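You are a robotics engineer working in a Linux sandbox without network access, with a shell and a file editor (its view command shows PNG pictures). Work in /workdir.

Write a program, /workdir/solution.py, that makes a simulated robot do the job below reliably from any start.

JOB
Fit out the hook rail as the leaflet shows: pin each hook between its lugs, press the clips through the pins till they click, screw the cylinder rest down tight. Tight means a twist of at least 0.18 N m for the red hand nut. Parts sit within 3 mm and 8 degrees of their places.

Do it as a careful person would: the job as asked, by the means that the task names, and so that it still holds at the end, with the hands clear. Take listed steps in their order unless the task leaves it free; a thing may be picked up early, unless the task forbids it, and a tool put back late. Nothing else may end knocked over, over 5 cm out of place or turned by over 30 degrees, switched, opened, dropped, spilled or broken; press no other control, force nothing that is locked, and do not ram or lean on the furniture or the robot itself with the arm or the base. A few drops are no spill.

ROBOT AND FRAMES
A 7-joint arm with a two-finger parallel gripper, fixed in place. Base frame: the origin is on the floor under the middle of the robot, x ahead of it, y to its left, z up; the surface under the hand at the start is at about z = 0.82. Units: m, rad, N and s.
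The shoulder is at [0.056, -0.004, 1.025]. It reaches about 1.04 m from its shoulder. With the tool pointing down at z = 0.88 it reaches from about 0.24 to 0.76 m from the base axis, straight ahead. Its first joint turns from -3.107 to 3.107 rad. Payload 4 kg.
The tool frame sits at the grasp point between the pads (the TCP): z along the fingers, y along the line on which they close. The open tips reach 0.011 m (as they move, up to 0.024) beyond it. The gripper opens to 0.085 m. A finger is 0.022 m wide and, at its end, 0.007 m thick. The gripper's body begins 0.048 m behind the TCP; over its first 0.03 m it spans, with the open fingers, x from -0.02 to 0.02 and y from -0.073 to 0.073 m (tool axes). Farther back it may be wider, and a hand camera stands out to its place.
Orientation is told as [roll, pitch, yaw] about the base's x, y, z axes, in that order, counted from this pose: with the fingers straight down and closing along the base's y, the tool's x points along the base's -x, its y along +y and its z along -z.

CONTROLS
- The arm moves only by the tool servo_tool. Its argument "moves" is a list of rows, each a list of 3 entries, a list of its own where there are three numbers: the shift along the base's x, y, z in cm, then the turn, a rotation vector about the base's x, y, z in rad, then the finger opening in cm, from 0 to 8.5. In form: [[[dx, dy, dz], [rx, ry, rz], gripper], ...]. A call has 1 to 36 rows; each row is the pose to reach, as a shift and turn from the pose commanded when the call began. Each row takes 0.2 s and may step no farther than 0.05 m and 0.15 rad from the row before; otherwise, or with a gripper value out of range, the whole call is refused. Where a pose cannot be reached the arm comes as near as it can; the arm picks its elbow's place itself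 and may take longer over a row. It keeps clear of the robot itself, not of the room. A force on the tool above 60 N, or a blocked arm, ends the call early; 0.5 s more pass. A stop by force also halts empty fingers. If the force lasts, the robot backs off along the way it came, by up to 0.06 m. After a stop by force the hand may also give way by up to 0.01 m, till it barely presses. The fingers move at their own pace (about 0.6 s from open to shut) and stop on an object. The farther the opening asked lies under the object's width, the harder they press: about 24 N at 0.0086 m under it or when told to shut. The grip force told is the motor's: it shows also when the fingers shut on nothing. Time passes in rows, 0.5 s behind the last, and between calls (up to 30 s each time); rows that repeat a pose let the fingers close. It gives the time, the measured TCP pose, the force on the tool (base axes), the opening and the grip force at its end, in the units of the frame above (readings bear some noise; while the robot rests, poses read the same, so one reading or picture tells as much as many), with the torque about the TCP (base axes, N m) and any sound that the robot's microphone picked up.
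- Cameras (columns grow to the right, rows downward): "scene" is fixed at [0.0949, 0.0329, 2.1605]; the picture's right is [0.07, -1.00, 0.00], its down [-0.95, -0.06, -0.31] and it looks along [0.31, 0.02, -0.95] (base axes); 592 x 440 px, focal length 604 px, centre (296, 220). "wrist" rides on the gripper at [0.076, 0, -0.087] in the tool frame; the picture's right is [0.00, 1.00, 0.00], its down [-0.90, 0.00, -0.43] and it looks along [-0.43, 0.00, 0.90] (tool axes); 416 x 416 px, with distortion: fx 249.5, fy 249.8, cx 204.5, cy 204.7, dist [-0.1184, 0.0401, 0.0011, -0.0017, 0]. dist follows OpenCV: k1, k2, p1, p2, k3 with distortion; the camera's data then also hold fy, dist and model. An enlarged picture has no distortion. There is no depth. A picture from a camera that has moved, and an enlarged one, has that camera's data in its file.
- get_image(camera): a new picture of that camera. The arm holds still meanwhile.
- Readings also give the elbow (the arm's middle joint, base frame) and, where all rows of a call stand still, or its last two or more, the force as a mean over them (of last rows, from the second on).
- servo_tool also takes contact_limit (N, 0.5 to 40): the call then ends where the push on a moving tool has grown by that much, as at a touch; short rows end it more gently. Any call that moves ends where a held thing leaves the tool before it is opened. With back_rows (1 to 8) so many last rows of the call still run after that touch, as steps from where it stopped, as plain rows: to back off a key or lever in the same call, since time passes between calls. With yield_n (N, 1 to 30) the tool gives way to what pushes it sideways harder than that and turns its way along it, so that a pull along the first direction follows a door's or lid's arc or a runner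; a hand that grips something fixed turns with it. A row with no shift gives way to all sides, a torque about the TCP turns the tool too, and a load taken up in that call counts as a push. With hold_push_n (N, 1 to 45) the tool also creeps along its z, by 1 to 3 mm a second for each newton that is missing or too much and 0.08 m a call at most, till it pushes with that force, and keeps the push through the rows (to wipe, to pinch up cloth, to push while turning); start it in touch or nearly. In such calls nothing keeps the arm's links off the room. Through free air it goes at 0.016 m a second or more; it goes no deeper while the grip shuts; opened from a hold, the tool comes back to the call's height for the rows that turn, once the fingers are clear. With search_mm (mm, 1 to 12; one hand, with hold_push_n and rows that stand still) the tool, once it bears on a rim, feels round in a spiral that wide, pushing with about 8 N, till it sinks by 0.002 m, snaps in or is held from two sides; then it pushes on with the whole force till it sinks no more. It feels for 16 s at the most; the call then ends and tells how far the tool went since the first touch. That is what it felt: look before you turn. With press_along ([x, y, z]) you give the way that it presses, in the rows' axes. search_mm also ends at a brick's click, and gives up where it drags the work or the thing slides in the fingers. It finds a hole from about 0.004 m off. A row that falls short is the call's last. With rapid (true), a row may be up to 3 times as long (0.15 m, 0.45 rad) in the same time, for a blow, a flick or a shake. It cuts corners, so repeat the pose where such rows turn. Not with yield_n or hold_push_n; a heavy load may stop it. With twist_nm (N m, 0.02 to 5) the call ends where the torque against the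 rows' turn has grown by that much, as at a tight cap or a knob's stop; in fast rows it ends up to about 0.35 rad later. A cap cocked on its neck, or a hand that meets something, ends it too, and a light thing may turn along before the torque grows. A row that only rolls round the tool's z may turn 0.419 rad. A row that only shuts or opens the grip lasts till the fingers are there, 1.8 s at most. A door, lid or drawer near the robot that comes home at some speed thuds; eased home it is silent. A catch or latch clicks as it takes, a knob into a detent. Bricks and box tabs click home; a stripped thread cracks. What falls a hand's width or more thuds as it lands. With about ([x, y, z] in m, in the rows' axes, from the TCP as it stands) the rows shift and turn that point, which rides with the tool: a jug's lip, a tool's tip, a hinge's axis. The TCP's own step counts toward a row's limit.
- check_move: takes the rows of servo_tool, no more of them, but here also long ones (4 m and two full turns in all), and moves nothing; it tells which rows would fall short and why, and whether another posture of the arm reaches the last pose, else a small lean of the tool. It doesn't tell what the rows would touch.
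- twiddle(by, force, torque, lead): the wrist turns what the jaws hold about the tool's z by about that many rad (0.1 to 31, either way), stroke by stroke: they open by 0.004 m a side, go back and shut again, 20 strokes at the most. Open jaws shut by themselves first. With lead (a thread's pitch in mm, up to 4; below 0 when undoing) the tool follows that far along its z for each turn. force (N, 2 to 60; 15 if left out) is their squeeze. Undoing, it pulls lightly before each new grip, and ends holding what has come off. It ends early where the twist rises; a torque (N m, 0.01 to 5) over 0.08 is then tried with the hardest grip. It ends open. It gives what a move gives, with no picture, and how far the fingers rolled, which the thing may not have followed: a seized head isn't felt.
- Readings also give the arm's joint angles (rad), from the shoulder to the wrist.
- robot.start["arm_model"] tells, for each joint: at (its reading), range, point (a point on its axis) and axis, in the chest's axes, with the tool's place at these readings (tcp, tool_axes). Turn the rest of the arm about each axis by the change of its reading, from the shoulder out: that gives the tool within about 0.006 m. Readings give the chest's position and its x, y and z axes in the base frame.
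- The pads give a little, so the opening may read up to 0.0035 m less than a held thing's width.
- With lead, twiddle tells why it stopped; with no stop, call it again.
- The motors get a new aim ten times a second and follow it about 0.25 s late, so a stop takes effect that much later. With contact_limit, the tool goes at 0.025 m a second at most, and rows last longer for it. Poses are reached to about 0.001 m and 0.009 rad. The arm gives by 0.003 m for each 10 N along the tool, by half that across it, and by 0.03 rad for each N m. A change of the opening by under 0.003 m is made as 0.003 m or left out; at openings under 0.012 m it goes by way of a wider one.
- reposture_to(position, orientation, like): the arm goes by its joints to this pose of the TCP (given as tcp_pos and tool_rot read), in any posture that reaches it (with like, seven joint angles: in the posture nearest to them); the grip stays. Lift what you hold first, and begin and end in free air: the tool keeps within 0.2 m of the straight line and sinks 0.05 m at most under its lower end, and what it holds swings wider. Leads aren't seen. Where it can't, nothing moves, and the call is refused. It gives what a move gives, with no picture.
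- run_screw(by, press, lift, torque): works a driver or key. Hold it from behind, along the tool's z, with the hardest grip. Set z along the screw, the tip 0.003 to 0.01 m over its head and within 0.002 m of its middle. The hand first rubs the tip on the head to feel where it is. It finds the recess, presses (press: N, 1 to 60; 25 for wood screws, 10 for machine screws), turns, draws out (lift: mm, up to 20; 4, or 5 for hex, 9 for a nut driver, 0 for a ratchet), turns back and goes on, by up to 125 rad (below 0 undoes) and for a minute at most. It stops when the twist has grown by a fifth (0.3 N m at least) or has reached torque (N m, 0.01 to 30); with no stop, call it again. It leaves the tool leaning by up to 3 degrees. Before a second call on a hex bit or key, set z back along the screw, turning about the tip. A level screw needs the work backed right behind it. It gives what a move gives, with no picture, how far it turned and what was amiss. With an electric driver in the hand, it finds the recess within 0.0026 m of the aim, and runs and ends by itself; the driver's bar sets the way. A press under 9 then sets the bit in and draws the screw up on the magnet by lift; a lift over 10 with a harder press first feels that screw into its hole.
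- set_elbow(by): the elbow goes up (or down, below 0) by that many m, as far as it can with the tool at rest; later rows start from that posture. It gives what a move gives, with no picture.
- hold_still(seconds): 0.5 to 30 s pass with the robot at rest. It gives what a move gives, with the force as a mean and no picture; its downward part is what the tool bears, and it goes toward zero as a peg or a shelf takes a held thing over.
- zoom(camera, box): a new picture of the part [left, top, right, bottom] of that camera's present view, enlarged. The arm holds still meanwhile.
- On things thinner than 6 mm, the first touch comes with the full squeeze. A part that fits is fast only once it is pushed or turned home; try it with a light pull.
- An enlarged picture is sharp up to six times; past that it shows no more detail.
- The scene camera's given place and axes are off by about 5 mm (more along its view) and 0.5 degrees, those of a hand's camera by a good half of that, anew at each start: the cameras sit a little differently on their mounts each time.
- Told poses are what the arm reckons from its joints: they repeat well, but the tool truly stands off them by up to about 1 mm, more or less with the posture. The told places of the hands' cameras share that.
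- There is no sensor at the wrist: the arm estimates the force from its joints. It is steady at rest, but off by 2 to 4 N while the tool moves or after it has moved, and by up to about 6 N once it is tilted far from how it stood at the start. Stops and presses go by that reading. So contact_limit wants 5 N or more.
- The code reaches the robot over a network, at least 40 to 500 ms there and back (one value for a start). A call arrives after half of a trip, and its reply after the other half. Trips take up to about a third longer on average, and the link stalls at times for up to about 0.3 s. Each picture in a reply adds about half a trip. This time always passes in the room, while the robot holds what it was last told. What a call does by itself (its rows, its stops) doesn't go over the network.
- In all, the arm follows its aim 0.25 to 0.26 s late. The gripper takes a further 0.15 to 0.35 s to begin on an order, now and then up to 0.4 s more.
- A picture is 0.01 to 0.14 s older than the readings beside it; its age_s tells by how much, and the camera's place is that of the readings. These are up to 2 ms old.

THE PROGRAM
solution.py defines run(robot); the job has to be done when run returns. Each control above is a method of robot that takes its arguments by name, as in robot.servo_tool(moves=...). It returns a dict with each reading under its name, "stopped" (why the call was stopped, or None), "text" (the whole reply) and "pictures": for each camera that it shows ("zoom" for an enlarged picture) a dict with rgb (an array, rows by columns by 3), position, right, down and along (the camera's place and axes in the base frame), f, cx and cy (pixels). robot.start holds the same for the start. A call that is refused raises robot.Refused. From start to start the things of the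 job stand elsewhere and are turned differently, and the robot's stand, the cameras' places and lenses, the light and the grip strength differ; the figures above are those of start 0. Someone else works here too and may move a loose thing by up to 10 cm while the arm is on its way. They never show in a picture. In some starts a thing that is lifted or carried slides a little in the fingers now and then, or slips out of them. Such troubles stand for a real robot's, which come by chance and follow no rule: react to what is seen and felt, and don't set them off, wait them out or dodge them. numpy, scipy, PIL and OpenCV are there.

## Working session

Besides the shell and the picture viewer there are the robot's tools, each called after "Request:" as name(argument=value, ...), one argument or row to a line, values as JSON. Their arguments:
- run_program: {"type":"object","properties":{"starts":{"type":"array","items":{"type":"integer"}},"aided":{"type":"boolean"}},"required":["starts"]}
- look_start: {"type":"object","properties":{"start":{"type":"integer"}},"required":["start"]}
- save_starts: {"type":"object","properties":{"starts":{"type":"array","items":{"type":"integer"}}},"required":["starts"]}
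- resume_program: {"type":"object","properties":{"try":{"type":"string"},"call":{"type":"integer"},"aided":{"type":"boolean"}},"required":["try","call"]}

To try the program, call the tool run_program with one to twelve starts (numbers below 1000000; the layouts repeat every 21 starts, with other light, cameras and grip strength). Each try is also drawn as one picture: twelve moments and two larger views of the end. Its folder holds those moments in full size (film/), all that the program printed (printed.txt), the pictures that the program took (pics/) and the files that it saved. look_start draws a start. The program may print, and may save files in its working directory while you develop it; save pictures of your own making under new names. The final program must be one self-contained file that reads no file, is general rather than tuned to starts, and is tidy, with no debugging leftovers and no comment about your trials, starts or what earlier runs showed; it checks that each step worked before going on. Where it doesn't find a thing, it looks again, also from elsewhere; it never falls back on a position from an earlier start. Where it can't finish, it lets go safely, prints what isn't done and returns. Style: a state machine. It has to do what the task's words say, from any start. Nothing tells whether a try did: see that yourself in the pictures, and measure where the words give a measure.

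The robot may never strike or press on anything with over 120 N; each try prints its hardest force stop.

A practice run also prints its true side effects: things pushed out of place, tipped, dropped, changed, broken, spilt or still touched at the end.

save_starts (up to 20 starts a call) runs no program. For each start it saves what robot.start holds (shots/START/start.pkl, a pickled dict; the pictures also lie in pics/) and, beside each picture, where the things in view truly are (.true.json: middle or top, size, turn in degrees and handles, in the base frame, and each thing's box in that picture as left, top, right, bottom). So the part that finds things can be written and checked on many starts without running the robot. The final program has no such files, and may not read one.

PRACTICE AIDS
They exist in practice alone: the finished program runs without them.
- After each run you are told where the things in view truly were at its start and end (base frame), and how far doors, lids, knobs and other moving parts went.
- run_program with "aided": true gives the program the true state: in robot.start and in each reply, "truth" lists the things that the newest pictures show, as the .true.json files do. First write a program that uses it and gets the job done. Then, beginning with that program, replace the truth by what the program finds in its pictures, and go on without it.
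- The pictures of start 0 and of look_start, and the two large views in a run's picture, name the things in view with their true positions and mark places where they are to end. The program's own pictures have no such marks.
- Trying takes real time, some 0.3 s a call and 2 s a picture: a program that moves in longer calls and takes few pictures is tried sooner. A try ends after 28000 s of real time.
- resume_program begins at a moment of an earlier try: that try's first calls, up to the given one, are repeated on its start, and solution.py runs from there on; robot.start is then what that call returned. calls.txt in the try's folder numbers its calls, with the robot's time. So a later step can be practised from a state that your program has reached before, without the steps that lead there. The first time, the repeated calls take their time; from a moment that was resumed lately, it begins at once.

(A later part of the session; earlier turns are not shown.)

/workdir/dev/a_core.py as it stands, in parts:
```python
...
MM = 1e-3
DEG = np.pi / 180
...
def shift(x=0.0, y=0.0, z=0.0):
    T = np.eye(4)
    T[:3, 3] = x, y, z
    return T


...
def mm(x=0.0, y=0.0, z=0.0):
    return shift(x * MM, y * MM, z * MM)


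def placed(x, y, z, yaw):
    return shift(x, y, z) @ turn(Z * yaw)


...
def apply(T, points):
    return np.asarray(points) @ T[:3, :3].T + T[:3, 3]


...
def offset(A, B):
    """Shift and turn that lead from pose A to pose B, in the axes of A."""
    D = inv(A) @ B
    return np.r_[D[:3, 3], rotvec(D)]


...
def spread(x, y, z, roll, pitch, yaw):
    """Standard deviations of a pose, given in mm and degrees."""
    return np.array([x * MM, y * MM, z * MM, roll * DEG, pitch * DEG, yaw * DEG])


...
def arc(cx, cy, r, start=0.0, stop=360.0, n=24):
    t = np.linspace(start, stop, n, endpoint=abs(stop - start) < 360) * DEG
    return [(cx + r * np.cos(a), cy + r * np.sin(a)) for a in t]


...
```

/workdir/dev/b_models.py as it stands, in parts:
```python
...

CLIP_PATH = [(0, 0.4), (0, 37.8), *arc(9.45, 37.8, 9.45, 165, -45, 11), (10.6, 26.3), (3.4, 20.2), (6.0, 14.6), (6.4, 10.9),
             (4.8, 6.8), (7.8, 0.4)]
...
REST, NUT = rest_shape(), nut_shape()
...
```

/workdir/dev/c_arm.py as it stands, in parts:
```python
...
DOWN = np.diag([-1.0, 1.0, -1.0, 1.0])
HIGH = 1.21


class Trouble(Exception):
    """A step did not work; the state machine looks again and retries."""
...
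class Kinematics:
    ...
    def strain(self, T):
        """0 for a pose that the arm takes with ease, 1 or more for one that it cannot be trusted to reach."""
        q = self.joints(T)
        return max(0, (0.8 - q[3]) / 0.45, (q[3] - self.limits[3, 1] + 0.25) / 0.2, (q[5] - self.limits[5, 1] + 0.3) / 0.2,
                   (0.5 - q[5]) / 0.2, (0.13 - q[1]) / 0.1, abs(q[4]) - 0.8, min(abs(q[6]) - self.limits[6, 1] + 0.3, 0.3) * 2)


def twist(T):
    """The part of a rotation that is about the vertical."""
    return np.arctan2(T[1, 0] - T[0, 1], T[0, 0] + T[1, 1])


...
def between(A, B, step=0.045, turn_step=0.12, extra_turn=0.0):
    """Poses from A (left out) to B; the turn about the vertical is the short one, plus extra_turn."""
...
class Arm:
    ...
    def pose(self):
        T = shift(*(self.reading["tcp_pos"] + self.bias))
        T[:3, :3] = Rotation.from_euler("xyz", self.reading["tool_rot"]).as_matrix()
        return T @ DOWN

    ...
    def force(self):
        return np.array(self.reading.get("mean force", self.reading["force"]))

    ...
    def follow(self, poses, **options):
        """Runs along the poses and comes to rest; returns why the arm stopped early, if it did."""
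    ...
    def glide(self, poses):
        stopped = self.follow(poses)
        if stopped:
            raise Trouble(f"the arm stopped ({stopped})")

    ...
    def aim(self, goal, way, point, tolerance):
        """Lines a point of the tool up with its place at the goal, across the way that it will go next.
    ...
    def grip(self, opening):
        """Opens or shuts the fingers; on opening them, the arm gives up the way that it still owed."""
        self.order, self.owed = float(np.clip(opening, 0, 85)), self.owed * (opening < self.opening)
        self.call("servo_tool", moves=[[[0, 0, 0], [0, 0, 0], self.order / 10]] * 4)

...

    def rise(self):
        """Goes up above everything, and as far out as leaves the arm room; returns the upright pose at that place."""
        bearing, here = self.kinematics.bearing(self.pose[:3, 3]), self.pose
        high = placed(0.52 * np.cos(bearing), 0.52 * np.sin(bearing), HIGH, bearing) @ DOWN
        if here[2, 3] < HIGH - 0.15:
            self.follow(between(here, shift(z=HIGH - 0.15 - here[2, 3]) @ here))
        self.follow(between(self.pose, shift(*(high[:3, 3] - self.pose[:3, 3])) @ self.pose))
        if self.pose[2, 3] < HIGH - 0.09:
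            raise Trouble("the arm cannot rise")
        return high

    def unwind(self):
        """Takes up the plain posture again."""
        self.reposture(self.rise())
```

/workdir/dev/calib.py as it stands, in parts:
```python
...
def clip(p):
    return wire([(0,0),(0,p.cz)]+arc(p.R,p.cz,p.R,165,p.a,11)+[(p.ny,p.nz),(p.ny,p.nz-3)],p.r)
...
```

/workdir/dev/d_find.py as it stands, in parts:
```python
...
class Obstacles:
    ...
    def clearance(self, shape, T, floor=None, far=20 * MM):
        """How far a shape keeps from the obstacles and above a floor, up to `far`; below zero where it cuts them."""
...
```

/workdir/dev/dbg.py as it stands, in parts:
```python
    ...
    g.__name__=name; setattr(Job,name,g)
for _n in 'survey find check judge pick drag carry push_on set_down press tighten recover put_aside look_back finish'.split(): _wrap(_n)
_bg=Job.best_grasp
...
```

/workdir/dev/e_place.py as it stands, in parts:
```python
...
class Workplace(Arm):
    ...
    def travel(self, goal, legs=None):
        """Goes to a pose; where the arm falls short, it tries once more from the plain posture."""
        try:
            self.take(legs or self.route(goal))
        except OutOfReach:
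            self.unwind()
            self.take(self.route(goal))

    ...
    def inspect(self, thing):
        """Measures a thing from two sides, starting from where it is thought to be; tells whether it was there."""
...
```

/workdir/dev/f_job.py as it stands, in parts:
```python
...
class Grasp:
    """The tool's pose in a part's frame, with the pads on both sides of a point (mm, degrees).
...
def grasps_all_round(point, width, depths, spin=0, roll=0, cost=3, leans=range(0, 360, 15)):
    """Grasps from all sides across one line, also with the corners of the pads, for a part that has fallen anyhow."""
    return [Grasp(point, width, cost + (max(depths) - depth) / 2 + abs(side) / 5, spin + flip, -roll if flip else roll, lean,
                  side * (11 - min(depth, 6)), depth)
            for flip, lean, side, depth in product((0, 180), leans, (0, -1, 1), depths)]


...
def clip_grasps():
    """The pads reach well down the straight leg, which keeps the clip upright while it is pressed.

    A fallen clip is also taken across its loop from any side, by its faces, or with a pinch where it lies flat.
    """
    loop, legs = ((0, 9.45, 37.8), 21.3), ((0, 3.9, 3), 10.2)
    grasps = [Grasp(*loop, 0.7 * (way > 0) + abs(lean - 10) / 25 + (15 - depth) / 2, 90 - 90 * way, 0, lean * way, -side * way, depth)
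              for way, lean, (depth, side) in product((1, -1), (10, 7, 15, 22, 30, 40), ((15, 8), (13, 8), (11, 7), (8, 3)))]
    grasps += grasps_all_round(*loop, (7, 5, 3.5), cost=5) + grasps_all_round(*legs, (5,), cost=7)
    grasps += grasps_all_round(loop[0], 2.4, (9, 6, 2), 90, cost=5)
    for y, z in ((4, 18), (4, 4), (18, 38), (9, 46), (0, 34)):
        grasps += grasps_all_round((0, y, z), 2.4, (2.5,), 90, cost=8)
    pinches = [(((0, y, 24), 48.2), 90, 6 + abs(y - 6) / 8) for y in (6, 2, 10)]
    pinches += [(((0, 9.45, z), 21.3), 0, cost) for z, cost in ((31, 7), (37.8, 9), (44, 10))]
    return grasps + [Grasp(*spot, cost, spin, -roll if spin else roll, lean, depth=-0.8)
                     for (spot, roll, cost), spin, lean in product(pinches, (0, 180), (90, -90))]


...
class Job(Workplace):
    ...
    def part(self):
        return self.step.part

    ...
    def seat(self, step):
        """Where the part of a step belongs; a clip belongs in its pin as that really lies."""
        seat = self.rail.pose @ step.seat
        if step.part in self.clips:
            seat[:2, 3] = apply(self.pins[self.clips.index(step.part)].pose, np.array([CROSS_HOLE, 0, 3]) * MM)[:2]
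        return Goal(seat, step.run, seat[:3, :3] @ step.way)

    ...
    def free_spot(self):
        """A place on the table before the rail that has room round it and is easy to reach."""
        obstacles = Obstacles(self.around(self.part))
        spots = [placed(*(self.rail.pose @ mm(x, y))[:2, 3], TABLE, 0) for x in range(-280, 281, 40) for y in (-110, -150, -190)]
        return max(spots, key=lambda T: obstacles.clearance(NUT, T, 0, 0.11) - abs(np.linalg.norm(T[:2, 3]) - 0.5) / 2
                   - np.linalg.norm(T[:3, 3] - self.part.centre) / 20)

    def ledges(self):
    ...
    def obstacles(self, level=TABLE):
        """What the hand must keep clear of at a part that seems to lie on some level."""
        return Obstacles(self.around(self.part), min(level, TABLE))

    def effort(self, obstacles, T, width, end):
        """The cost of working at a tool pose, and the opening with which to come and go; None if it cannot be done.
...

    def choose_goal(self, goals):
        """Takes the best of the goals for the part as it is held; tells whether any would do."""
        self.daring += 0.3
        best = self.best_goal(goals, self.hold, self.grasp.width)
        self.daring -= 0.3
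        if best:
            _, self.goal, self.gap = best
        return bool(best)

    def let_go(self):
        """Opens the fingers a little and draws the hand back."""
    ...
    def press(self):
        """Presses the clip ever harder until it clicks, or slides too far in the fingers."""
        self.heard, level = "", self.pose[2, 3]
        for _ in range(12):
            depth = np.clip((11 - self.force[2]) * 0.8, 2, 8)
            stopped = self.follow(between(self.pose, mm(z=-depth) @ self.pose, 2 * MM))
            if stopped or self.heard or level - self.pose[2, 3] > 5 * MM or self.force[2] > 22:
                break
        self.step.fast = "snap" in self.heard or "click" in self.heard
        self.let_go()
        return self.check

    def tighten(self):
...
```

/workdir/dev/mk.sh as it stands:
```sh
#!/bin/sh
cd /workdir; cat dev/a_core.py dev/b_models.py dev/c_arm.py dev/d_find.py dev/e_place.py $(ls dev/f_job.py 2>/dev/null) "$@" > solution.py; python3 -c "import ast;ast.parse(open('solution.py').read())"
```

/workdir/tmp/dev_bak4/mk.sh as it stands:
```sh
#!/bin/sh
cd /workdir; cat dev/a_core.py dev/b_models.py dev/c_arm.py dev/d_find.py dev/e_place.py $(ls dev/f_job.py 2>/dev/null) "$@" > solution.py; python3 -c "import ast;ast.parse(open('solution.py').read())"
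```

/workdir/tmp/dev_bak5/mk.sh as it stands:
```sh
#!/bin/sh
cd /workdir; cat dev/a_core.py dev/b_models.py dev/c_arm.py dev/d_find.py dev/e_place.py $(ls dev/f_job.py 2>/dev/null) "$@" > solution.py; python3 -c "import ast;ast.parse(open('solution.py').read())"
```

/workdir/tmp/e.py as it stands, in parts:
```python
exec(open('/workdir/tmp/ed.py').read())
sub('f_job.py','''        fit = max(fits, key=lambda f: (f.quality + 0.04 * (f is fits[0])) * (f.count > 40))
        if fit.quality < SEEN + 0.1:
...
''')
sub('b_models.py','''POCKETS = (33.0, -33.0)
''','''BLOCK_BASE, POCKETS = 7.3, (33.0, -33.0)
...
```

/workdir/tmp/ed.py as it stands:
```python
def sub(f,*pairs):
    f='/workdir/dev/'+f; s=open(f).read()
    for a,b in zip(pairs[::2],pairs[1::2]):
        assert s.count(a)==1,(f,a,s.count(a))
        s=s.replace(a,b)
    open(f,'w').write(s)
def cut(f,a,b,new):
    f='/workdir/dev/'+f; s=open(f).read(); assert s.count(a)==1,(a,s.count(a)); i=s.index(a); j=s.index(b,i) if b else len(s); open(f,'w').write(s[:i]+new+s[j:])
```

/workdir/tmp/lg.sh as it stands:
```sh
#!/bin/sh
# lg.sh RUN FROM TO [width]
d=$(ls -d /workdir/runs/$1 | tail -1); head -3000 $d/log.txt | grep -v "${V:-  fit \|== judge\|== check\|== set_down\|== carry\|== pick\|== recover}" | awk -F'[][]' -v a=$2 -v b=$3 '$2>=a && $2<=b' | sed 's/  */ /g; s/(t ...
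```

```bash
cd /workdir; grep -n -A14 "def unwind" tmp/dev_bak5/c_arm.py; grep -n -A6 "^def placed" dev/a_core.py; grep -h -A3 ">> unwind" runs/04*/log.txt | cut -c1-260 | head -30
```

```text
202:    def unwind(self):
203-        """Rises above everything, and there takes up the plain posture again."""
204-        bearing, here = self.kinematics.bearing(self.pose[:3, 3]), self.pose
205-        high = placed(0.52 * np.cos(bearing), 0.52 * np.sin(bearing), HIGH, bearing) @ DOWN
206-        self.follow(between(here, shift(z=max(HIGH - 0.15 - here[2, 3], 0.005)) @ here))
207-        self.follow(between(self.pose, shift(*(high[:3, 3] - self.pose[:3, 3])) @ self.pose))
208-        if self.pose[2, 3] < HIGH - 0.07:
209-            raise Trouble("the arm cannot rise")
210-        self.reposture(high)
44:def placed(x, y, z, yaw):
45-    return shift(x, y, z) @ turn(Z * yaw)
46-
47-
48-def inv(T):
49-    return np.linalg.inv(T)
50-
[352]   >> unwind [ 1.77  0.65 -0.09  1.35  0.38  1.56  0.62]
[353]   call servo_tool {} stop: row 3: the arm was blocked (arm near the robot's body) {'stops so far': 7} F [1.3 0.2 1.2] M [0.05 0.   0.  ] w 85.2
[354]   joints [ 1.77  0.63 -0.1   1.31  0.38  1.62  0.63] -> [2.05 0.76 0.53 0.71 0.07 2.06 0.99] model [1.88 0.74 0.   0.7  0.36 2.1  0.8 ]
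[354]   call servo_tool {} stop: out of reach, approached as far as the arm can {'out of reach, approached as far as the arm can': 'row 4 (row 4: joint 6 at its end (1 is at the shoulder); short by 0.028 m and 0.0 rad)', 'stops so far': 7} F [ 1.8 -1.   0.3] M
--
[355]   >> unwind [ 2.16  0.68  0.86  0.9  -0.13  1.92  1.14]
[356]   joints [ 2.16  0.68  0.86  0.9  -0.13  1.92  1.14] -> [ 2.06  0.7   0.65  0.71 -0.05  2.05  1.05] model [1.85 0.67 0.   0.69 0.3  2.08 0.82]
[356]   call servo_tool {} stop: out of reach, approached as far as the arm can {'out of reach, approached as far as the arm can': "row 1 (row 1: the arm would meet the robot's body; short by 0.012 m and 0.0 rad)", 'stops so far': 7} F [ 1.  -1.   0.7] M [0.27
[357] !! TROUBLE reposture_to was refused: it found no way there; nothing moved
--
[358]   >> unwind [ 2.06  0.7   0.65  0.71 -0.05  2.05  1.05]
[359]   joints [ 2.06  0.7   0.65  0.71 -0.05  2.05  1.05] -> [ 2.06  0.7   0.65  0.71 -0.05  2.05  1.05] model [1.85 0.67 0.   0.69 0.3  2.08 0.82]
[359]   call servo_tool {} stop: out of reach, approached as far as the arm can {'out of reach, approached as far as the arm can': 'row 1 (row 1: joint 6 at its end (1 is at the shoulder); short by 0.036 m and 0.0 rad)', 'stops so far': 7} F [ 1.  -1.   0.8] M
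[360] !! TROUBLE reposture_to was refused: it found no way there; nothing moved
--
[361]   >> unwind [ 2.06  0.7   0.65  0.71 -0.05  2.05  1.05]
[362]   joints [ 2.06  0.7   0.65  0.71 -0.05  2.05  1.05] -> [ 2.06  0.7   0.65  0.71 -0.05  2.05  1.05] model [1.85 0.67 0.   0.69 0.3  2.08 0.82]
[362]   call servo_tool {} stop: out of reach, approached as far as the arm can {'out of reach, approached as far as the arm can': 'row 1 (row 1: joint 6 at its end (1 is at the shoulder); short by 0.036 m and 0.0 rad)', 'stops so far': 7} F [ 0.9 -1.   0.8] M
[363] !! TROUBLE reposture_to was refused: it found no way there; nothing moved
--
[364]   >> unwind [ 2.06  0.7   0.65  0.71 -0.05  2.05  1.05]
[365]   joints [ 2.06  0.7   0.65  0.71 -0.05  2.05  1.05] -> [ 2.06  0.7   0.65  0.71 -0.05  2.05  1.05] model [1.85 0.67 0.   0.69 0.3  2.08 0.82]
[365]   call servo_tool {} stop: out of reach, approached as far as the arm can {'out of reach, approached as far as the arm can': 'row 1 (row 1: joint 6 at its end (1 is at the shoulder); short by 0.036 m and 0.0 rad)', 'stops so far': 7} F [ 0.9 -1.1  0.8] M
[366] !! TROUBLE reposture_to was refused: it found no way there; nothing moved
--
[367]   >> unwind [ 2.06  0.7   0.65  0.71 -0.05  2.05  1.05]
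[368]   joints [ 2.06  0.7   0.65  0.71 -0.05  2.05  1.05] -> [ 2.06  0.7   0.65  0.71 -0.05  2.05  1.05] model [1.85 0.67 0.   0.69 0.3  2.08 0.82]
[368]   call servo_tool {} stop: out of reach, approached as far as the arm can {'out of reach, approached as far as the arm can': 'row 1 (row 1: joint 6 at its end (1 is at the shoulder); short by 0.036 m and 0.0 rad)', 'stops so far': 7} F [ 0.9 -1.   0.8] M
[369] !! TROUBLE reposture_to was refused: it found no way there; nothing moved
--
```

```bash
cd /workdir; cat runs/048_start16/printed.txt | cut -c1-200; grep "seat miss" runs/042_start16/log.txt | cut -c1-100 | tail -32; V="  fit " tmp/lg.sh 042_start16 455 500 150
```

```text
straddle 12 -2.5 5 from [-1.2 -0.8  1.3 -5.5  0.6  1.8]
  7 [ 0.5  0.1 -3.5] [ 0.9  6.8 13.2] [ 1.6  7.6 16.4] 14.0 snap [(' ', [101.5, -0.1, 81.6], 132.0, 4), ('c', [86.6, -9.3, 90.6], 135.0, 4)]
  pull pop 0 [ 2.6  0.8 -3.7]
straddle 15 -1.5 3 from [-0.7 -1.3  1.4 -6.4 -0.3 -0.6]
  8 [ 0.5 -0.3 -3.8] [ 0.2  8.  16.4] [ 0.8  9.5 18. ] 17.2 snap [(' ', [101.5, -0.1, 81.6], 132.0, 5), ('c', [86.6, -9.3, 89.6], 135.0, 7)]
  pull pop 1 [ 1.7  0.6 -2.3]
straddle 15 0 3 from [-0.9 -1.6  1.3 -8.5 -0.3 -0.3]
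  9 [ 1.2  0.5 -5.8] [ 2.4  9.8 19.2] [ 3.1 12.3 22. ] 17.5 snap [(' ', [101.5, -0.1, 81.6], 131.0, 8), ('c', [86.6, -9.3, 89.6], 133.0, 8)]
  pull pop 1 [-0.   2.6 -2.4]
straddle 15 -3 3 from [-1.3 -1.3  1.6 -8.4  0.6 -1.1]
  6 [ 0.8 -0.8 -1.5] [-0.2  5.9 14.5] [-0.3  5.5 17.2] 16.4 snap [(' ', [101.5, -0.1, 81.6], 132.0, 5), ('c', [86.6, -9.3, 89.6], 133.0, 7)]
  pull pop 1 [ 1.2  1.7 -2.5]
straddle 17 -1.5 3 from [-0.7 -1.4  1.5 -8.5 -0.7 -0.9]
  10 [ 1.1  0.6 -5.2] [-1.2 13.2 20.9] [-0.7 14.  23.4] 20.8 snap [(' ', [101.5, -0.1, 81.6], 131.0, 7), ('c', [86.6, -9.3, 89.6], 132.0, 8)]
  pull pop 1 [ 1.1  1.3 -1.8]
straddle 12 -1.5 3 from [-0.6 -1.5  2.  -8.4 -0.4 -2.5]
  13 [ 0.3  0.7 -4.9] [ 1.4 15.  31.4] [ 0.7 16.5 33.5] 15.6  [(' ', [101.5, -0.1, 81.6], 132.0, 11), ('c', [86.6, -10.7, 88.6], 135.0, 15)]
   rock (0, 2) [-0.4  2.5 -5.8] [ 1.3 13.8 33.7]  [(' ', [101.5, -0.1, 81.6], 132.0, 14), ('c', [87.3, -11.4, 88.6], 135.0, 18)]
   rock (0, 2) [-0.3  4.4 -7.1] [ 1.3 16.3 31. ]  [(' ', [101.5, -0.1, 81.6], 132.0, 16), ('c', [86.6, -12.1, 87.6], 136.0, 22)]
   rock (0, 2) [-0.2  7.1 -8.7] [ 2.3 16.1 29.5]  [(' ', [101.5, -0.1, 82.6], 132.0, 17), ('c', [87.3, -12.8, 87.6], 136.0, 26)]
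   rock (2, -3) [ 1.5  6.3 -8.5] [ 3.  18.1 31.2]  [(' ', [101.5, -0.1, 82.6], 132.0, 18), ('c', [85.9, -12.8, 87.6], 135.0, 26)]
   rock (-2, 0) [ 0.3  6.2 -8.7] [ 4.3 18.  30.2]  [(' ', [101.5, -0.1, 82.6], 132.0, 18), ('c', [87.3, -12.8, 87.6], 136.0, 26)]
   rock (-2, 0) [-2.7  5.7 -8.5] [ 2.5 19.7 28.9]  [(' ', [101.5, -0.1, 82.6], 132.0, 18), ('c', [88.0, -12.1, 87.6], 138.0, 26)]
   rock (2, -3) [-0.9  4.  -7.7] [-1.3 23.4 31.9]  [(' ', [101.5, -0.1, 82.6], 132.0, 18), ('c', [87.3, -11.4, 87.6], 137.0, 23)]
   rock (0, -2) [-0.5  2.2 -6.7] [-0.4 24.3 33.5]  [(' ', [101.5, -0.1, 81.6], 131.0, 16), ('c', [87.3, -11.4, 88.6], 136.0, 20)]
straddle 15 1.5 3 from [-0.3 -2.4  0.5 -9.  -2.1  3.1]
  14 [-0.3  1.1 -9.8] [-0.4 16.2 31.3] [-1.3 18.5 34.8] 20.0  [(' ', [101.5, -0.1, 81.6], 131.0, 9), ('c', [89.5, -10.7, 88.6], 141.0, 17)]
   rock (0, 2) [ -0.4   2.8 -11.1] [-1.5 19.4 31.7]  [(' ', [101.5, -0.1, 81.6], 131.0, 12), ('c', [88.8, -11.4, 88.6], 142.0, 19)]
   rock (0, 2) [  0.6  -3.  -22.3] [-0.4  5.1 12.7]  [(' ', [101.5, -0.1, 81.6], 131.0, 9), ('c', [88.0, -7.9, 90.6], 140.0, 3)]
   rock (0, 2) [  0.5  -2.3 -22.5] [-0.7 -1.1  8.4]  [(' ', [101.5, -0.1, 81.6], 132.0, 4), ('c', [88.0, -7.9, 90.6], 140.0, 3)]
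   rock (2, -3) [  1.2  -3.3 -22.5] [-2.6  3.3  9.8]  [(' ', [101.5, -0.1, 81.6], 131.0, 2), ('c', [88.0, -7.9, 90.6], 140.0, 1)]
   rock (-2, 0) [  0.3  -3.4 -22.7] [-0.3  2.1  9.5]  [(' ', [101.5, -0.1, 81.6], 132.0, 2), ('c', [88.0, -7.9, 90.6], 140.0, 3)]
   rock (-2, 0) [ -1.5  -3.7 -22.9] [-0.9  2.4  9.1]  [(' ', [102.2, 0.6, 81.6], 132.0, 3), ('c', [89.5, -7.9, 90.6], 140.0, 6)]
   rock (2, -3) [ -1.3  -5.2 -23.3] [-1.   4.7  7.3]  [(' ', [102.2, 0.6, 81.6], 131.0, 2), ('c', [88.8, -7.2, 90.6], 139.0, 7)]
   rock (0, -2) [ -0.7  -9.2 -24.2] [-1.7  0.2  5.5]  [(' ', [102.2, 0.6, 81.6], 132.0, 5), ('c', [89.5, -5.0, 91.6], 140.0, 15)]
straddle 15 -1.5 5 from [-5.8 -1.4 -0.  -8.8 -7.6 -0.9]
  0 [-9.8  6.  25.8] [0. 0. 0.] [0. 0. 0.] 16.8  [(' ', [101.5, -0.1, 81.6], 136.0, 2)]
   rock (0, 2) [-9.8  8.6 25.1] [-0.3  1.2 -1.2]  [(' ', [100.8, -0.8, 81.6], 135.0, 1)]
   rock (0, 2) [-9.9 10.4 24.7] [-0.1  1.5  0.1]  [(' ', [100.8, -0.8, 82.6], 135.0, 3)]
   rock (0, 2) [-10.   11.7  24.4] [-1.4 -0.8  0. ]  [(' ', [100.8, -0.8, 82.6], 135.0, 5)]
   rock (2, -3) [-9.6 10.7 24.2] [-3.3  5.7 -0.9]  [(' ', [100.8, -0.8, 82.6], 135.0, 5)]
   rock (-2, 0) [-9.8  9.4 24.5] [-0.4  3.7 -1.9]  [(' ', [100.8, -0.8, 82.6], 135.0, 8)]
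   rock (-2, 0) [-10.   10.1  24.6] [ 0.6  4.  -1.8]  [(' ', [100.8, -0.8, 82.6], 135.0, 7)]
   rock (2, -3) [-9.5  6.3 25.2] [-0.1  3.2  0.8]  [(' ', [101.5, -0.1, 81.6], 135.0, 4)]
   rock (0, -2) [-9.1  4.  25.7] [1.3 3.  1.3]  [(' ', [100.8, 0.6, 81.6], 135.0, 3)]
[300]   seat miss [-1.46  0.03  0.16 -1.31  0.91  0.06] fitted True
[308]   seat miss [ 54.02 578.82 840.22  -0.1   -0.12 -79.5 ] fitted False
[337]   seat miss [ 0.34  0.21 -0.03 -0.21  0.13 -0.12] fitted True
[351]   seat miss [ 262.78  239.55  829.82 -125.91   -3.69  -50.29] fitted False
[378]   seat miss [187.86 473.4  829.72 -81.63 -89.66  88.15] fitted False
[411]   seat miss [197.97 465.16 825.91  -0.65   2.23 149.76] fitted False
[443]   seat miss [-0.13 -0.7   0.18 -0.56  0.17  0.04] fitted True
[449]   seat miss [429.11 213.57 827.23  -2.2   -0.96 -10.55] fitted False
[481]   seat miss [-1.24 -0.84  1.28 -5.54  0.63  1.83] fitted False
[502]   seat miss [-1.15 -0.71  1.36 -3.98  0.08  0.18] fitted False
[524]   seat miss [-2.06 -0.07  0.78 -5.01  0.66 -0.83] fitted False
[546]   seat miss [-1.13 -0.89  1.45 -3.96 -0.94 -5.63] fitted False
[568]   seat miss [-1.33 -1.08  1.3  -4.78  0.12 -6.26] fitted False
[590]   seat miss [-1.53 -0.98  1.3  -4.45  0.74 -3.24] fitted False
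[612]   seat miss [-1.31  3.72 -0.5   1.32  0.17 -1.34] fitted False
[639]   seat miss [-0.86 -1.27  1.01 -4.92 -0.58  3.5 ] fitted False
[663]   seat miss [-0.71 -0.89  0.98 -4.28 -1.04 -1.19] fitted False
[684]   seat miss [-0.97 -1.1   1.4  -5.28 -0.45 -3.91] fitted False
[708]   seat miss [-1.18 -0.88  0.97 -3.35 -0.43 -4.75] fitted False
[730]   seat miss [-1.93  0.2   0.18 -4.99  2.03 -5.93] fitted False
[752]   seat miss [-1.06 -0.98  0.57 -2.92  0.16 -2.75] fitted False
[775]   seat miss [-0.68 -1.97  0.94 -5.77 -1.07 -1.16] fitted False
[797]   seat miss [-0.98  0.74  0.37 -2.74 -0.79 -2.89] fitted False
[819]   seat miss [-1.27  0.86  0.1  -3.36  0.12 -3.08] fitted False
[842]   seat miss [-1.51  0.13  0.85 -4.34  0.6  -6.52] fitted False
[868]   seat miss [-1.39 -0.95  1.63 -4.52  0.25 -1.51] fitted False
[890]   seat miss [-1.4  -1.03  1.36 -5.09  0.25 -2.19] fitted False
[911]   seat miss [-1.28 -1.23  0.87 -5.94  0.18 -3.53] fitted False
[932]   seat miss [-1.51  1.84  0.22 -2.16  0.08 -2.33] fitted False
[954]   seat miss [-0.67 -1.04  1.02 -5.06 -1.05 -3.78] fitted False
[974]   seat miss [-1.02 -1.    1.38 -4.99 -0.73 -5.04] fitted False
[998]   seat miss [-1.51 -0.9   1.24 -4.04  0.31 -1.37] fitted False
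[457] == carry right clip t 899
[458] hold change [ 0.13 0.23 0.33 0.51 -0.21 -0.59] w 21.2 grip 23.0 q 0.64
[465] hold change [-0.48 -0.12 0.3 -0.17 0.44 -0.73] w 21.2 grip 22.8 q 0.73
[465] == set_down right clip t 912
[467] {'cl': 5} stop: row 18: touch {} F [ 2.7 1.1 -0.8] w 21.2
[467] part vs goal [-0. -0.11 0.53 -0.03 0.31 0.28]
[467] == press right clip t 921
[468] {} F [ 0.06 -0.59 9.97] w 21.2
[469] {} F [-0.52 -0.31 9.98] w 21.2
[470] {} F [0.48 1.4 8.88] w 20.8
[471] {} F [-0.82 1.21 10.34] w 20.8
[474] == check right clip t 932
[480] {} F [ 1.05 2.81 -4.96] w 85.2
[481] == judge right clip t 947
[481] seat miss [-1.24 -0.84 1.28 -5.54 0.63 1.83] fitted False
[481] == pick right clip t 947
[481] grasp [[0.0, 9.4, 37.8], 21.3, 0.1, 180, 0, -7, 8, 15] gap 33 slant 10 0.0 s
[482] {} F [ 1.18 3.13 -5.17] w 33.5
[486] == push_on right clip t 959
[488] {'cl': 5} stop: row 5: touch {} F [-0.6 0.4 -1. ] w 21.2
[488] part vs goal [ 0.21 0.04 1.11 -0.06 -0. 0.1 ]
[488] == press right clip t 962
[489] {} F [-1.12 -0.63 8.85] w 21.2
[490] {} F [-1.33 2.17 10.63] w 20.8
[491] {} F [ 0.02 1.85 10.38] w 20.8
[492] {} F [ 0.26 0.79 11.97] w 20.8
[495] == check right clip t 973
```

```bash
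cd /workdir; cp -r dev tmp/dev_bak6; python3 - <<'E'
exec(open('tmp/ed.py').read())
cut('c_arm.py','    def rise(self):','    def unwind','''    def rise(self):
        """Goes up above everything, and round to the front if it is near the mast; returns the plain pose at that place."""
        here, bearing = self.pose, self.kinematics.bearing(self.pose[:3, 3])
        front, level = min(bearing, MAST - 40 * DEG), np.clip(here[2, 3], HIGH - 0.15, HIGH)
        x, y = 0.51 * np.cos(front), 0.51 * np.sin(front)

        def make_for(goal):
            for _ in range(4):
                if "near the robot" not in (self.follow(between(self.pose, goal)) or ""):
                    break

        make_for(shift(z=level - here[2, 3]) @ here)
        make_for(placed(x, y, level, twist(here @ DOWN) + front - bearing) @ DOWN)
        make_for(shift(*((x, y, HIGH) - self.pose[:3, 3])) @ self.pose)
        if self.pose[2, 3] < HIGH - 0.09:
            raise Trouble("the arm cannot rise")
        return placed(x, y, HIGH, front + np.pi) @ DOWN

''')
sub('c_arm.py','HIGH = 1.21\n','HIGH = 1.21\nMAST = 85 * DEG    # the bearing from which on the elbow is hampered by the mast on the robot\'s stand\n',
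'''        return max(0, (0.8 - q[3]) / 0.45, (q[3] - self.limits[3, 1] + 0.25) / 0.2, (q[5] - self.limits[5, 1] + 0.3) / 0.2,
                   (0.5 - q[5]) / 0.2, (0.13 - q[1]) / 0.1, abs(q[4]) - 0.8, min(abs(q[6]) - self.limits[6, 1] + 0.3, 0.3) * 2)''',
'''        spare = self.limits[:, 1] - np.abs(q)
        return max(0, (q[0] - MAST) / 0.6, (0.13 - q[1]) / 0.1, (0.8 - q[3]) / 0.45, (0.25 - spare[3]) / 0.2, abs(q[4]) - 0.8,
                   (0.5 - q[5]) / 0.2, (0.3 - spare[5]) / 0.2, min(0.3 - spare[6], 0.3) * 2)''')
sub('f_job.py','''        return max(spots, key=lambda T: obstacles.clearance(NUT, T, 0, 0.11) - abs(np.linalg.norm(T[:2, 3]) - 0.5) / 2
                   - np.linalg.norm(T[:3, 3] - self.part.centre) / 20)''',
'''        return max(spots, key=lambda T: obstacles.clearance(NUT, T, 0, 0.11) - abs(np.linalg.norm(T[:2, 3]) - 0.5) / 2
                   - max(self.kinematics.bearing(T[:3, 3]) - MAST + 20 * DEG, 0) / 6
                   - np.linalg.norm(T[:3, 3] - self.part.centre) / 20)''',
'''        self.step.fast = "snap" in self.heard or "click" in self.heard
        self.let_go()
        return self.check
''','''        self.step.fast = self.clicked()
        self.let_go()
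        return self.check if self.step.fast else self.bear_down

    def bear_down(self):
        """Presses a clip that slid in the fingers from above, with the fingertips astride its loop, toward the straight leg."""
        if not self.inspect(self.part):
            return self.find
        seat, self.gap = self.seat(self.step).pose, 15
        top = np.array([0, (6.7, 7.9, 5.7)[self.step.attempts % 3], 46.6])
        poses = [seat @ Grasp(top, self.gap, 0, 90 - 90 * way, 0, lean * way, -side * way, 0).tool
                 for way, (lean, side) in product((-1, 1), ((7, 3), (10, 5), (15, 6), (22, 7)))]
        options = [(self.effort(self.obstacles(), mm(z=-7) @ T, self.gap, mm(z=30) @ T), T) for T in poses]
        options = [(effort[0], T) for effort, T in options if effort]
        if not options or np.abs(offset(seat, self.part.pose) / spread(4, 4, 4, 12, 12, 20)).max() > 1:
            return self.judge
        T = min(options, key=lambda option: option[0])[1]
        over = shift(*(apply(self.part.pose, LOOP * MM) - apply(seat, top * MM))[:2]) @ T
        self.step.attempts += 1
        self.grip(self.gap)
        self.travel(mm(z=30) @ over)
        self.aim(mm(z=8) @ over, -Z, np.zeros(3), 0.4)
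        self.back, self.heard = self.pose, ""
        self.glide([mm(z=1) @ over])
        idle = self.force[2]
        for _ in range(14):
            miss = T[:3, 3] - self.pose[:3, 3]
            if self.heard or self.force[2] - idle > 24 or miss[2] > 6.5 * MM:
                break
            self.glide([shift(*miss[:2], -2 * MM) @ self.pose])
        self.step.fast = self.clicked()
        self.let_go()
        return self.check
''',
'''    def choose_goal(self, goals):''','''    def clicked(self):
        return "snap" in self.heard or "click" in self.heard

    def choose_goal(self, goals):''',
'''    loop, legs = ((0, 9.45, 37.8), 21.3), ((0, 3.9, 3), 10.2)''','''    loop, legs = (LOOP, 21.3), ((0, 3.9, 3), 10.2)''',
'''grasps_all_round(loop[0], 2.4''','''grasps_all_round(LOOP, 2.4''')
sub('b_models.py','CLIP_PATH = [(0, 0.4), (0, 37.8), *arc(9.45, 37.8, 9.45,','LOOP = np.array([0, 9.45, 37.8])\nCLIP_PATH = [(0, 0.4), (0, 37.8), *arc(*LOOP[1:], 9.45,')
sub('dbg.py','set_down press tighten','set_down press bear_down tighten')
E
grep -n "def shift" -A5 dev/a_core.py; grep -n "def offset" -A5 dev/a_core.py;  dev/res.sh 042_start16 467
```

```text
28:def shift(x=0.0, y=0.0, z=0.0):
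29-    T = np.eye(4)
30-    T[:3, 3] = x, y, z
31-    return T
32-
33-
65:def offset(A, B):
66-    """Shift and turn that lead from pose A to pose B, in the axes of A."""
67-    D = inv(A) @ B
68-    return np.r_[D[:3, 3], rotvec(D)]
69-
70-
/workdir/runs/042_start16
```

Request:
resume_program(
  try="042_start16",
  call=467,
  aided=true,
)

```text
start 16: the program ran to its end; ended at 988 s after 37 calls; force stops 0; side effects: none; picture: runs/051_start16/film.png
truly, at the start (base frame, m): cylinder hook middle [0.057, 0.512, 0.873], turned -80.0 degrees; clevis pin middle [0.275, 0.228, 0.831], turned -51.0 degrees; hose hook middle [0.047, 0.577, 0.865], turned -80.0 degrees; clevis pin middle [0.379, 0.246, 0.845], turned 81.0 degrees; cylinder rest middle [0.262, 0.437, 0.828], turned 14.0 degrees; hitch clip middle [0.431, 0.224, 0.852], turned -9.0 degrees; hitch clip middle [0.439, 0.279, 0.852], turned -9.0 degrees; red hand nut middle [0.185, 0.329, 0.83], turned 23.0 degrees; pin block middle [0.379, 0.25, 0.832], turned -9.0 degrees
truly, at the end (base frame, m): cylinder hook middle [0.267, 0.534, 0.931], turned -45.0 degrees; clevis pin middle [0.418, 0.395, 0.901], turned 133.0 degrees; hose hook middle [0.415, 0.387, 0.923], turned -46.0 degrees; clevis pin middle [0.275, 0.539, 0.901], turned -43.0 degrees; cylinder rest middle [0.262, 0.437, 0.828], turned 14.0 degrees; hitch clip middle [0.401, 0.399, 0.91], turned 134.0 degrees; hitch clip middle [0.292, 0.535, 0.911], turned -45.0 degrees; red hand nut middle [0.185, 0.329, 0.83], turned 23.0 degrees; leaflet middle [0.467, 0.608, 0.953], turned -54.0 degrees; pin block middle [0.379, 0.25, 0.832], turned -9.0 degrees; hook block middle [0.06, 0.546, 0.829], turned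 -80.0 degrees
Not done: cylinder rest, hand nut.
```

```bash
cd /workdir; V="  fit " tmp/lg.sh 051_start16 455 600 150
```

```text
[467] == press right clip t 921
[468] {} F [ 0.74 -0.73 9.24] w 21.2
[469] {} F [-0.01 -0.37 9.82] w 21.2
[470] {} F [-1.07 -0.27 11.72] w 20.8
[471] {} F [-2.26 0.76 9.89] w 20.8
[474] == bear_down right clip t 933
[491] {} F [-3.43 -2.58 5.24] w 16.4
[492] {} F [-4.98 -1.81 10.82] w 16.8
[493] {} stop: None {'heard': 'snap'} F [-5.21 -2.87 14.31] w 16.8
[496] == check right clip t 970
[504] == judge right clip t 988
[504] seat miss [-0.95 -0.47 -0.61 -2.15 -0.5 -1.8 ] fitted True
[504] peak MB 148 cpu 2
```

```bash
cd /workdir; dev/mk.sh dev/dbg.py
```

```text
(no output)
```

Request:
run_program(
  starts=[19,21,25,30,16,18],
  aided=true,
)

```text
start 19: the program ran to its end; ended at 960 s after 418 calls; force stops 0; side effects: none; picture: runs/052_start19/film.png
truly, at the start (base frame, m): cylinder hook middle [0.137, 0.642, 0.873], turned -30.0 degrees; clevis pin middle [0.499, 0.213, 0.845], turned 66.0 degrees; hose hook middle [0.08, 0.677, 0.865], turned -30.0 degrees; clevis pin middle [0.549, 0.191, 0.845], turned 66.0 degrees; cylinder rest middle [0.259, 0.434, 0.828], turned -128.0 degrees; hitch clip middle [0.593, 0.155, 0.852], turned -24.0 degrees; hitch clip middle [0.616, 0.206, 0.852], turned -24.0 degrees; red hand nut middle [0.683, 0.394, 0.83], turned -88.0 degrees; pin block middle [0.55, 0.194, 0.832], turned -24.0 degrees; leaflet middle [0.422, 0.656, 0.953], turned -50.0 degrees
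truly, at the end (base frame, m): cylinder hook middle [0.266, 0.534, 0.931], turned -45.0 degrees; clevis pin middle [0.275, 0.539, 0.901], turned -44.0 degrees; hose hook middle [0.415, 0.388, 0.923], turned -45.0 degrees; clevis pin middle [0.418, 0.395, 0.901], turned 134.0 degrees; cylinder rest middle [0.335, 0.455, 0.894], turned -45.0 degrees; hitch clip middle [0.401, 0.398, 0.91], turned 135.0 degrees; hitch clip middle [0.292, 0.536, 0.91], turned -45.0 degrees; red hand nut middle [0.347, 0.467, 0.9], turned -171.0 degrees; leaflet middle [0.422, 0.656, 0.953], turned -50.0 degrees; hook block middle [0.113, 0.667, 0.829], turned -30.0 degrees
The hook rail is fitted out.

start 21: the program ran to its end; ended at 951 s after 354 calls; force stops 0; side effects: none; picture: runs/052_start21/film.png
truly, at the start (base frame, m): cylinder hook middle [0.533, 0.349, 0.873], turned -122.0 degrees; clevis pin middle [0.609, -0.145, 0.845], turned 5.0 degrees; hose hook middle [0.569, 0.404, 0.865], turned -122.0 degrees; clevis pin middle [0.614, -0.2, 0.845], turned 5.0 degrees; cylinder rest middle [0.454, 0.074, 0.828], turned 58.0 degrees; hitch clip middle [0.605, -0.256, 0.852], turned -85.0 degrees; hitch clip middle [0.661, -0.251, 0.852], turned -85.0 degrees; red hand nut middle [0.466, -0.159, 0.83], turned -23.0 degrees
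truly, at the end (base frame, m): cylinder hook middle [0.616, 0.189, 0.931], turned -90.0 degrees; clevis pin middle [0.625, -0.016, 0.901], turned 89.0 degrees; hose hook middle [0.618, -0.019, 0.923], turned -90.0 degrees; clevis pin middle [0.625, 0.186, 0.901], turned -89.0 degrees; cylinder rest middle [0.609, 0.085, 0.894], turned -90.0 degrees; hitch clip middle [0.636, 0.172, 0.91], turned -90.0 degrees; hitch clip middle [0.616, -0.002, 0.911], turned 88.0 degrees; red hand nut middle [0.625, 0.085, 0.9], turned 143.0 degrees; leaflet middle [0.816, -0.02, 0.953], turned -84.0 degrees; pin block middle [0.619, -0.199, 0.832], turned -85.0 degrees; hook block middle [0.558, 0.372, 0.829], turned -122.0 degrees
The hook rail is fitted out.

start 25: the program ran to its end; ended at 1173 s after 508 calls; force stops 0; side effects: none; picture: runs/052_start25/film.png
truly, at the start (base frame, m): cylinder hook middle [0.671, 0.158, 0.873], turned -84.0 degrees; clevis pin middle [0.576, -0.196, 0.83], turned 92.0 degrees; hose hook middle [0.665, 0.224, 0.865], turned -84.0 degrees; clevis pin middle [0.554, -0.313, 0.845], turned -27.0 degrees; cylinder rest middle [0.563, -0.014, 0.828], turned -40.0 degrees; hitch clip middle [0.517, -0.355, 0.852], turned -117.0 degrees; hitch clip middle [0.567, -0.381, 0.852], turned -117.0 degrees; red hand nut middle [0.764, -0.331, 0.83], turned 38.0 degrees; pin block middle [0.558, -0.314, 0.832], turned -117.0 degrees
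truly, at the end (base frame, m): cylinder hook middle [0.666, 0.04, 0.931], turned -90.0 degrees; clevis pin middle [0.675, 0.036, 0.901], turned -89.0 degrees; hose hook middle [0.667, -0.17, 0.923], turned -91.0 degrees; clevis pin middle [0.675, -0.166, 0.901], turned 89.0 degrees; cylinder rest middle [0.658, -0.065, 0.894], turned -90.0 degrees; hitch clip middle [0.666, -0.152, 0.911], turned 90.0 degrees; hitch clip middle [0.686, 0.022, 0.91], turned -90.0 degrees; red hand nut middle [0.675, -0.065, 0.9], turned -174.0 degrees; leaflet middle [0.876, 0.001, 0.953], turned -85.0 degrees; hook block middle [0.676, 0.192, 0.829], turned -84.0 degrees; pin block middle [0.558, -0.314, 0.832], turned -117.0 degrees
Trouble: the arm stopped (stopped in row 3: the held thing left the tool).
The hook rail is fitted out.

start 30: the program ran to its end; ended at 1175 s after 410 calls; force stops 0; side effects: none; picture: runs/052_start30/film.png
truly, at the start (base frame, m): cylinder hook middle [0.17, 0.59, 0.873], turned -33.0 degrees; clevis pin middle [0.522, 0.252, 0.828], turned 179.0 degrees; hose hook middle [0.116, 0.628, 0.865], turned -33.0 degrees; clevis pin middle [0.612, 0.177, 0.845], turned 35.0 degrees; cylinder rest middle [0.194, 0.384, 0.828], turned 97.0 degrees; hitch clip middle [0.632, 0.124, 0.852], turned -55.0 degrees; hitch clip middle [0.678, 0.156, 0.852], turned -55.0 degrees; red hand nut middle [0.368, 0.346, 0.83], turned -119.0 degrees; hook block middle [0.147, 0.616, 0.829], turned -33.0 degrees
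truly, at the end (base frame, m): cylinder hook middle [0.301, 0.499, 0.931], turned -45.0 degrees; clevis pin middle [0.453, 0.359, 0.901], turned 134.0 degrees; hose hook middle [0.451, 0.352, 0.923], turned -45.0 degrees; clevis pin middle [0.31, 0.503, 0.901], turned -44.0 degrees; cylinder rest middle [0.37, 0.42, 0.894], turned -45.0 degrees; hitch clip middle [0.328, 0.5, 0.911], turned -45.0 degrees; hitch clip middle [0.436, 0.363, 0.91], turned 135.0 degrees; red hand nut middle [0.382, 0.431, 0.9], turned -84.0 degrees; leaflet middle [0.445, 0.623, 0.953], turned -42.0 degrees; hook block middle [0.147, 0.616, 0.829], turned -33.0 degrees
Trouble: the right pin is no longer where it was.
The hook rail is fitted out.

start 16: the program crashed; ended at 2361 s after 1202 calls; force stops 0; side effects: none; picture: runs/052_start16/film.png
truly, at the start (base frame, m): cylinder hook middle [0.057, 0.512, 0.873], turned -80.0 degrees; clevis pin middle [0.275, 0.228, 0.831], turned -51.0 degrees; hose hook middle [0.047, 0.577, 0.865], turned -80.0 degrees; clevis pin middle [0.379, 0.246, 0.845], turned 81.0 degrees; cylinder rest middle [0.262, 0.437, 0.828], turned 14.0 degrees; hitch clip middle [0.431, 0.224, 0.852], turned -9.0 degrees; hitch clip middle [0.439, 0.279, 0.852], turned -9.0 degrees; red hand nut middle [0.185, 0.329, 0.83], turned 23.0 degrees; pin block middle [0.379, 0.25, 0.832], turned -9.0 degrees
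truly, at the end (base frame, m): cylinder hook middle [0.266, 0.534, 0.931], turned -45.0 degrees; clevis pin middle [0.418, 0.395, 0.901], turned 133.0 degrees; hose hook middle [0.415, 0.387, 0.923], turned -45.0 degrees; clevis pin middle [0.275, 0.538, 0.901], turned -47.0 degrees; cylinder rest middle [0.335, 0.455, 0.894], turned -44.0 degrees; hitch clip middle [0.29, 0.535, 0.911], turned -41.0 degrees; hitch clip middle [0.402, 0.398, 0.91], turned 137.0 degrees; red hand nut middle [0.185, 0.329, 0.83], turned 23.0 degrees; leaflet middle [0.467, 0.608, 0.953], turned -54.0 degrees; pin block middle [0.379, 0.251, 0.832], turned -8.0 degrees; hook block middle [0.06, 0.546, 0.829], turned -80.0 degrees
ble: the arm stopped (stopped in row 4: the held thing left the tool).
Trouble: the arm stopped (stopped in row 3: the held thing left the tool).
Traceback (most recent call last):
  File "solution.py", line 2286, in run
    else: _run(robot)
          ~~~~^^^^^^^
  File "solution.py", line 2166, in run
    Job(robot).run()
    ~~~~~~~~~~~~~~^^
  File "solution.py", line 1601, in run
    state = state()
  File "solution.py", line 2221, in g
    try: r=f(self,*a,**k)
           ~^^^^^^^^^^^^^
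  File "solution.py", line 1957, in check
    return self.judge if self.inspect(self.part) else self.find
                         ~~~~~~~~~~~~^^^^^^^^^^^
  File "solution.py", line 1291, in inspect
    views.append(self.look_at(points, side, lean, model.radius + 9 * MM, thing, unlike=views))
                 ~~~~~~~~~~~~^^^^^^^^^^^^^^^^^^^^^^^^^^^^^^^^^^^^^^^^^^^^^^^^^^^^^^^^^^^^^^^^
  File "solution.py", line 1159, in look_at
    return self.view(centre, half) if self.stand_at(T for _, T in sorted(options, key=lambda option: option[0])) else None
                                      ~~~~~~~~~~~~~^^^^^^^^^^^^^^^^^^^^^^^^^^^^^^^^^^^^^^^^^^^^^^^^^^^^^^^^^^^^^
  File "solution.py", line 1125, in stand_at
    self.travel(T, legs)
    ~~~~~~~~~~~^^^^^^^^^
  File "solution.py", line 2204, in _t
    _tv(self,goal,legs); q=np.array(self.reading['joint angles']); e=self.kinematics.joints(goal)
    ~~~^^^^^^^^^^^^^^^^
  File "solution.py", line 1110, in travel
    self.take(legs or self.route(goal))
    ~~~~~~~~~^^^^^^^^^^^^^^^^^^^^^^^^^^
  File "solution.py", line 1105, in take
    self.move(T, 0.03 if k == len(legs) > 1 else 0.045, legs[-1][0] if turning else None)
    ~~~~~~~~~^^^^^^^^^^^^^^^^^^^^^^^^^^^^^^^^^^^^^^^^^^^^^^^^^^^^^^^^^^^^^^^^^^^^^^^^^^^^
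  File "solution.py", line 664, in move
    stopped = self.follow(between(self.pose, goal, step, extra_turn=turns))
  File "solution.py", line 645, in follow
    stopped = self.call("servo_tool", moves=rows, **options)
  File "solution.py", line 2194, in _c
    if time.time()-_T0>1500 or _N[0]>(RESUME[1]+CAP if 'RESUME' in globals() else 1200): raise SystemError('watchdog')
                                                                                         ^^^^^^^^^^^^^^^^^^^^^^^^^^^^^
SystemError: watchdog

start 18: the program ran to its end; ended at 1775 s after 809 calls; force stops 0; side effects: none; picture: runs/052_start18/film.png
truly, at the start (base frame, m): cylinder hook middle [0.162, 0.656, 0.873], turned -21.0 degrees; clevis pin middle [0.391, 0.292, 0.832], turned 92.0 degrees; hose hook middle [0.101, 0.681, 0.865], turned -21.0 degrees; clevis pin middle [0.42, 0.203, 0.833], turned 88.0 degrees; cylinder rest middle [0.333, 0.402, 0.828], turned -6.0 degrees; red hand nut middle [0.608, 0.262, 0.83], turned -70.0 degrees; hook block middle [0.134, 0.676, 0.829], turned -21.0 degrees
truly, at the end (base frame, m): cylinder hook middle [0.302, 0.569, 0.931], turned -45.0 degrees; clevis pin middle [0.31, 0.574, 0.901], turned -43.0 degrees; hose hook middle [0.45, 0.423, 0.923], turned -45.0 degrees; clevis pin middle [0.454, 0.43, 0.901], turned 133.0 degrees; cylinder rest middle [0.37, 0.49, 0.894], turned -45.0 degrees; hitch clip middle [0.438, 0.434, 0.911], turned 140.0 degrees; hitch clip middle [0.328, 0.571, 0.911], turned -45.0 degrees; red hand nut middle [0.382, 0.502, 0.9], turned -172.0 degrees; leaflet middle [0.545, 0.685, 0.953], turned -42.0 degrees; pin block middle [0.475, 0.232, 0.832], turned -48.0 degrees;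 hook block middle [0.134, 0.676, 0.829], turned -21.0 degrees
Trouble: the arm stopped (stopped in row 7: the held thing left the tool).
Trouble: the arm stopped (stopped in row 4: the held thing left the tool).
Trouble: the right pin is no longer where it was.
Trouble: the right clip is no longer where it was.
The hook rail is fitted out.
```

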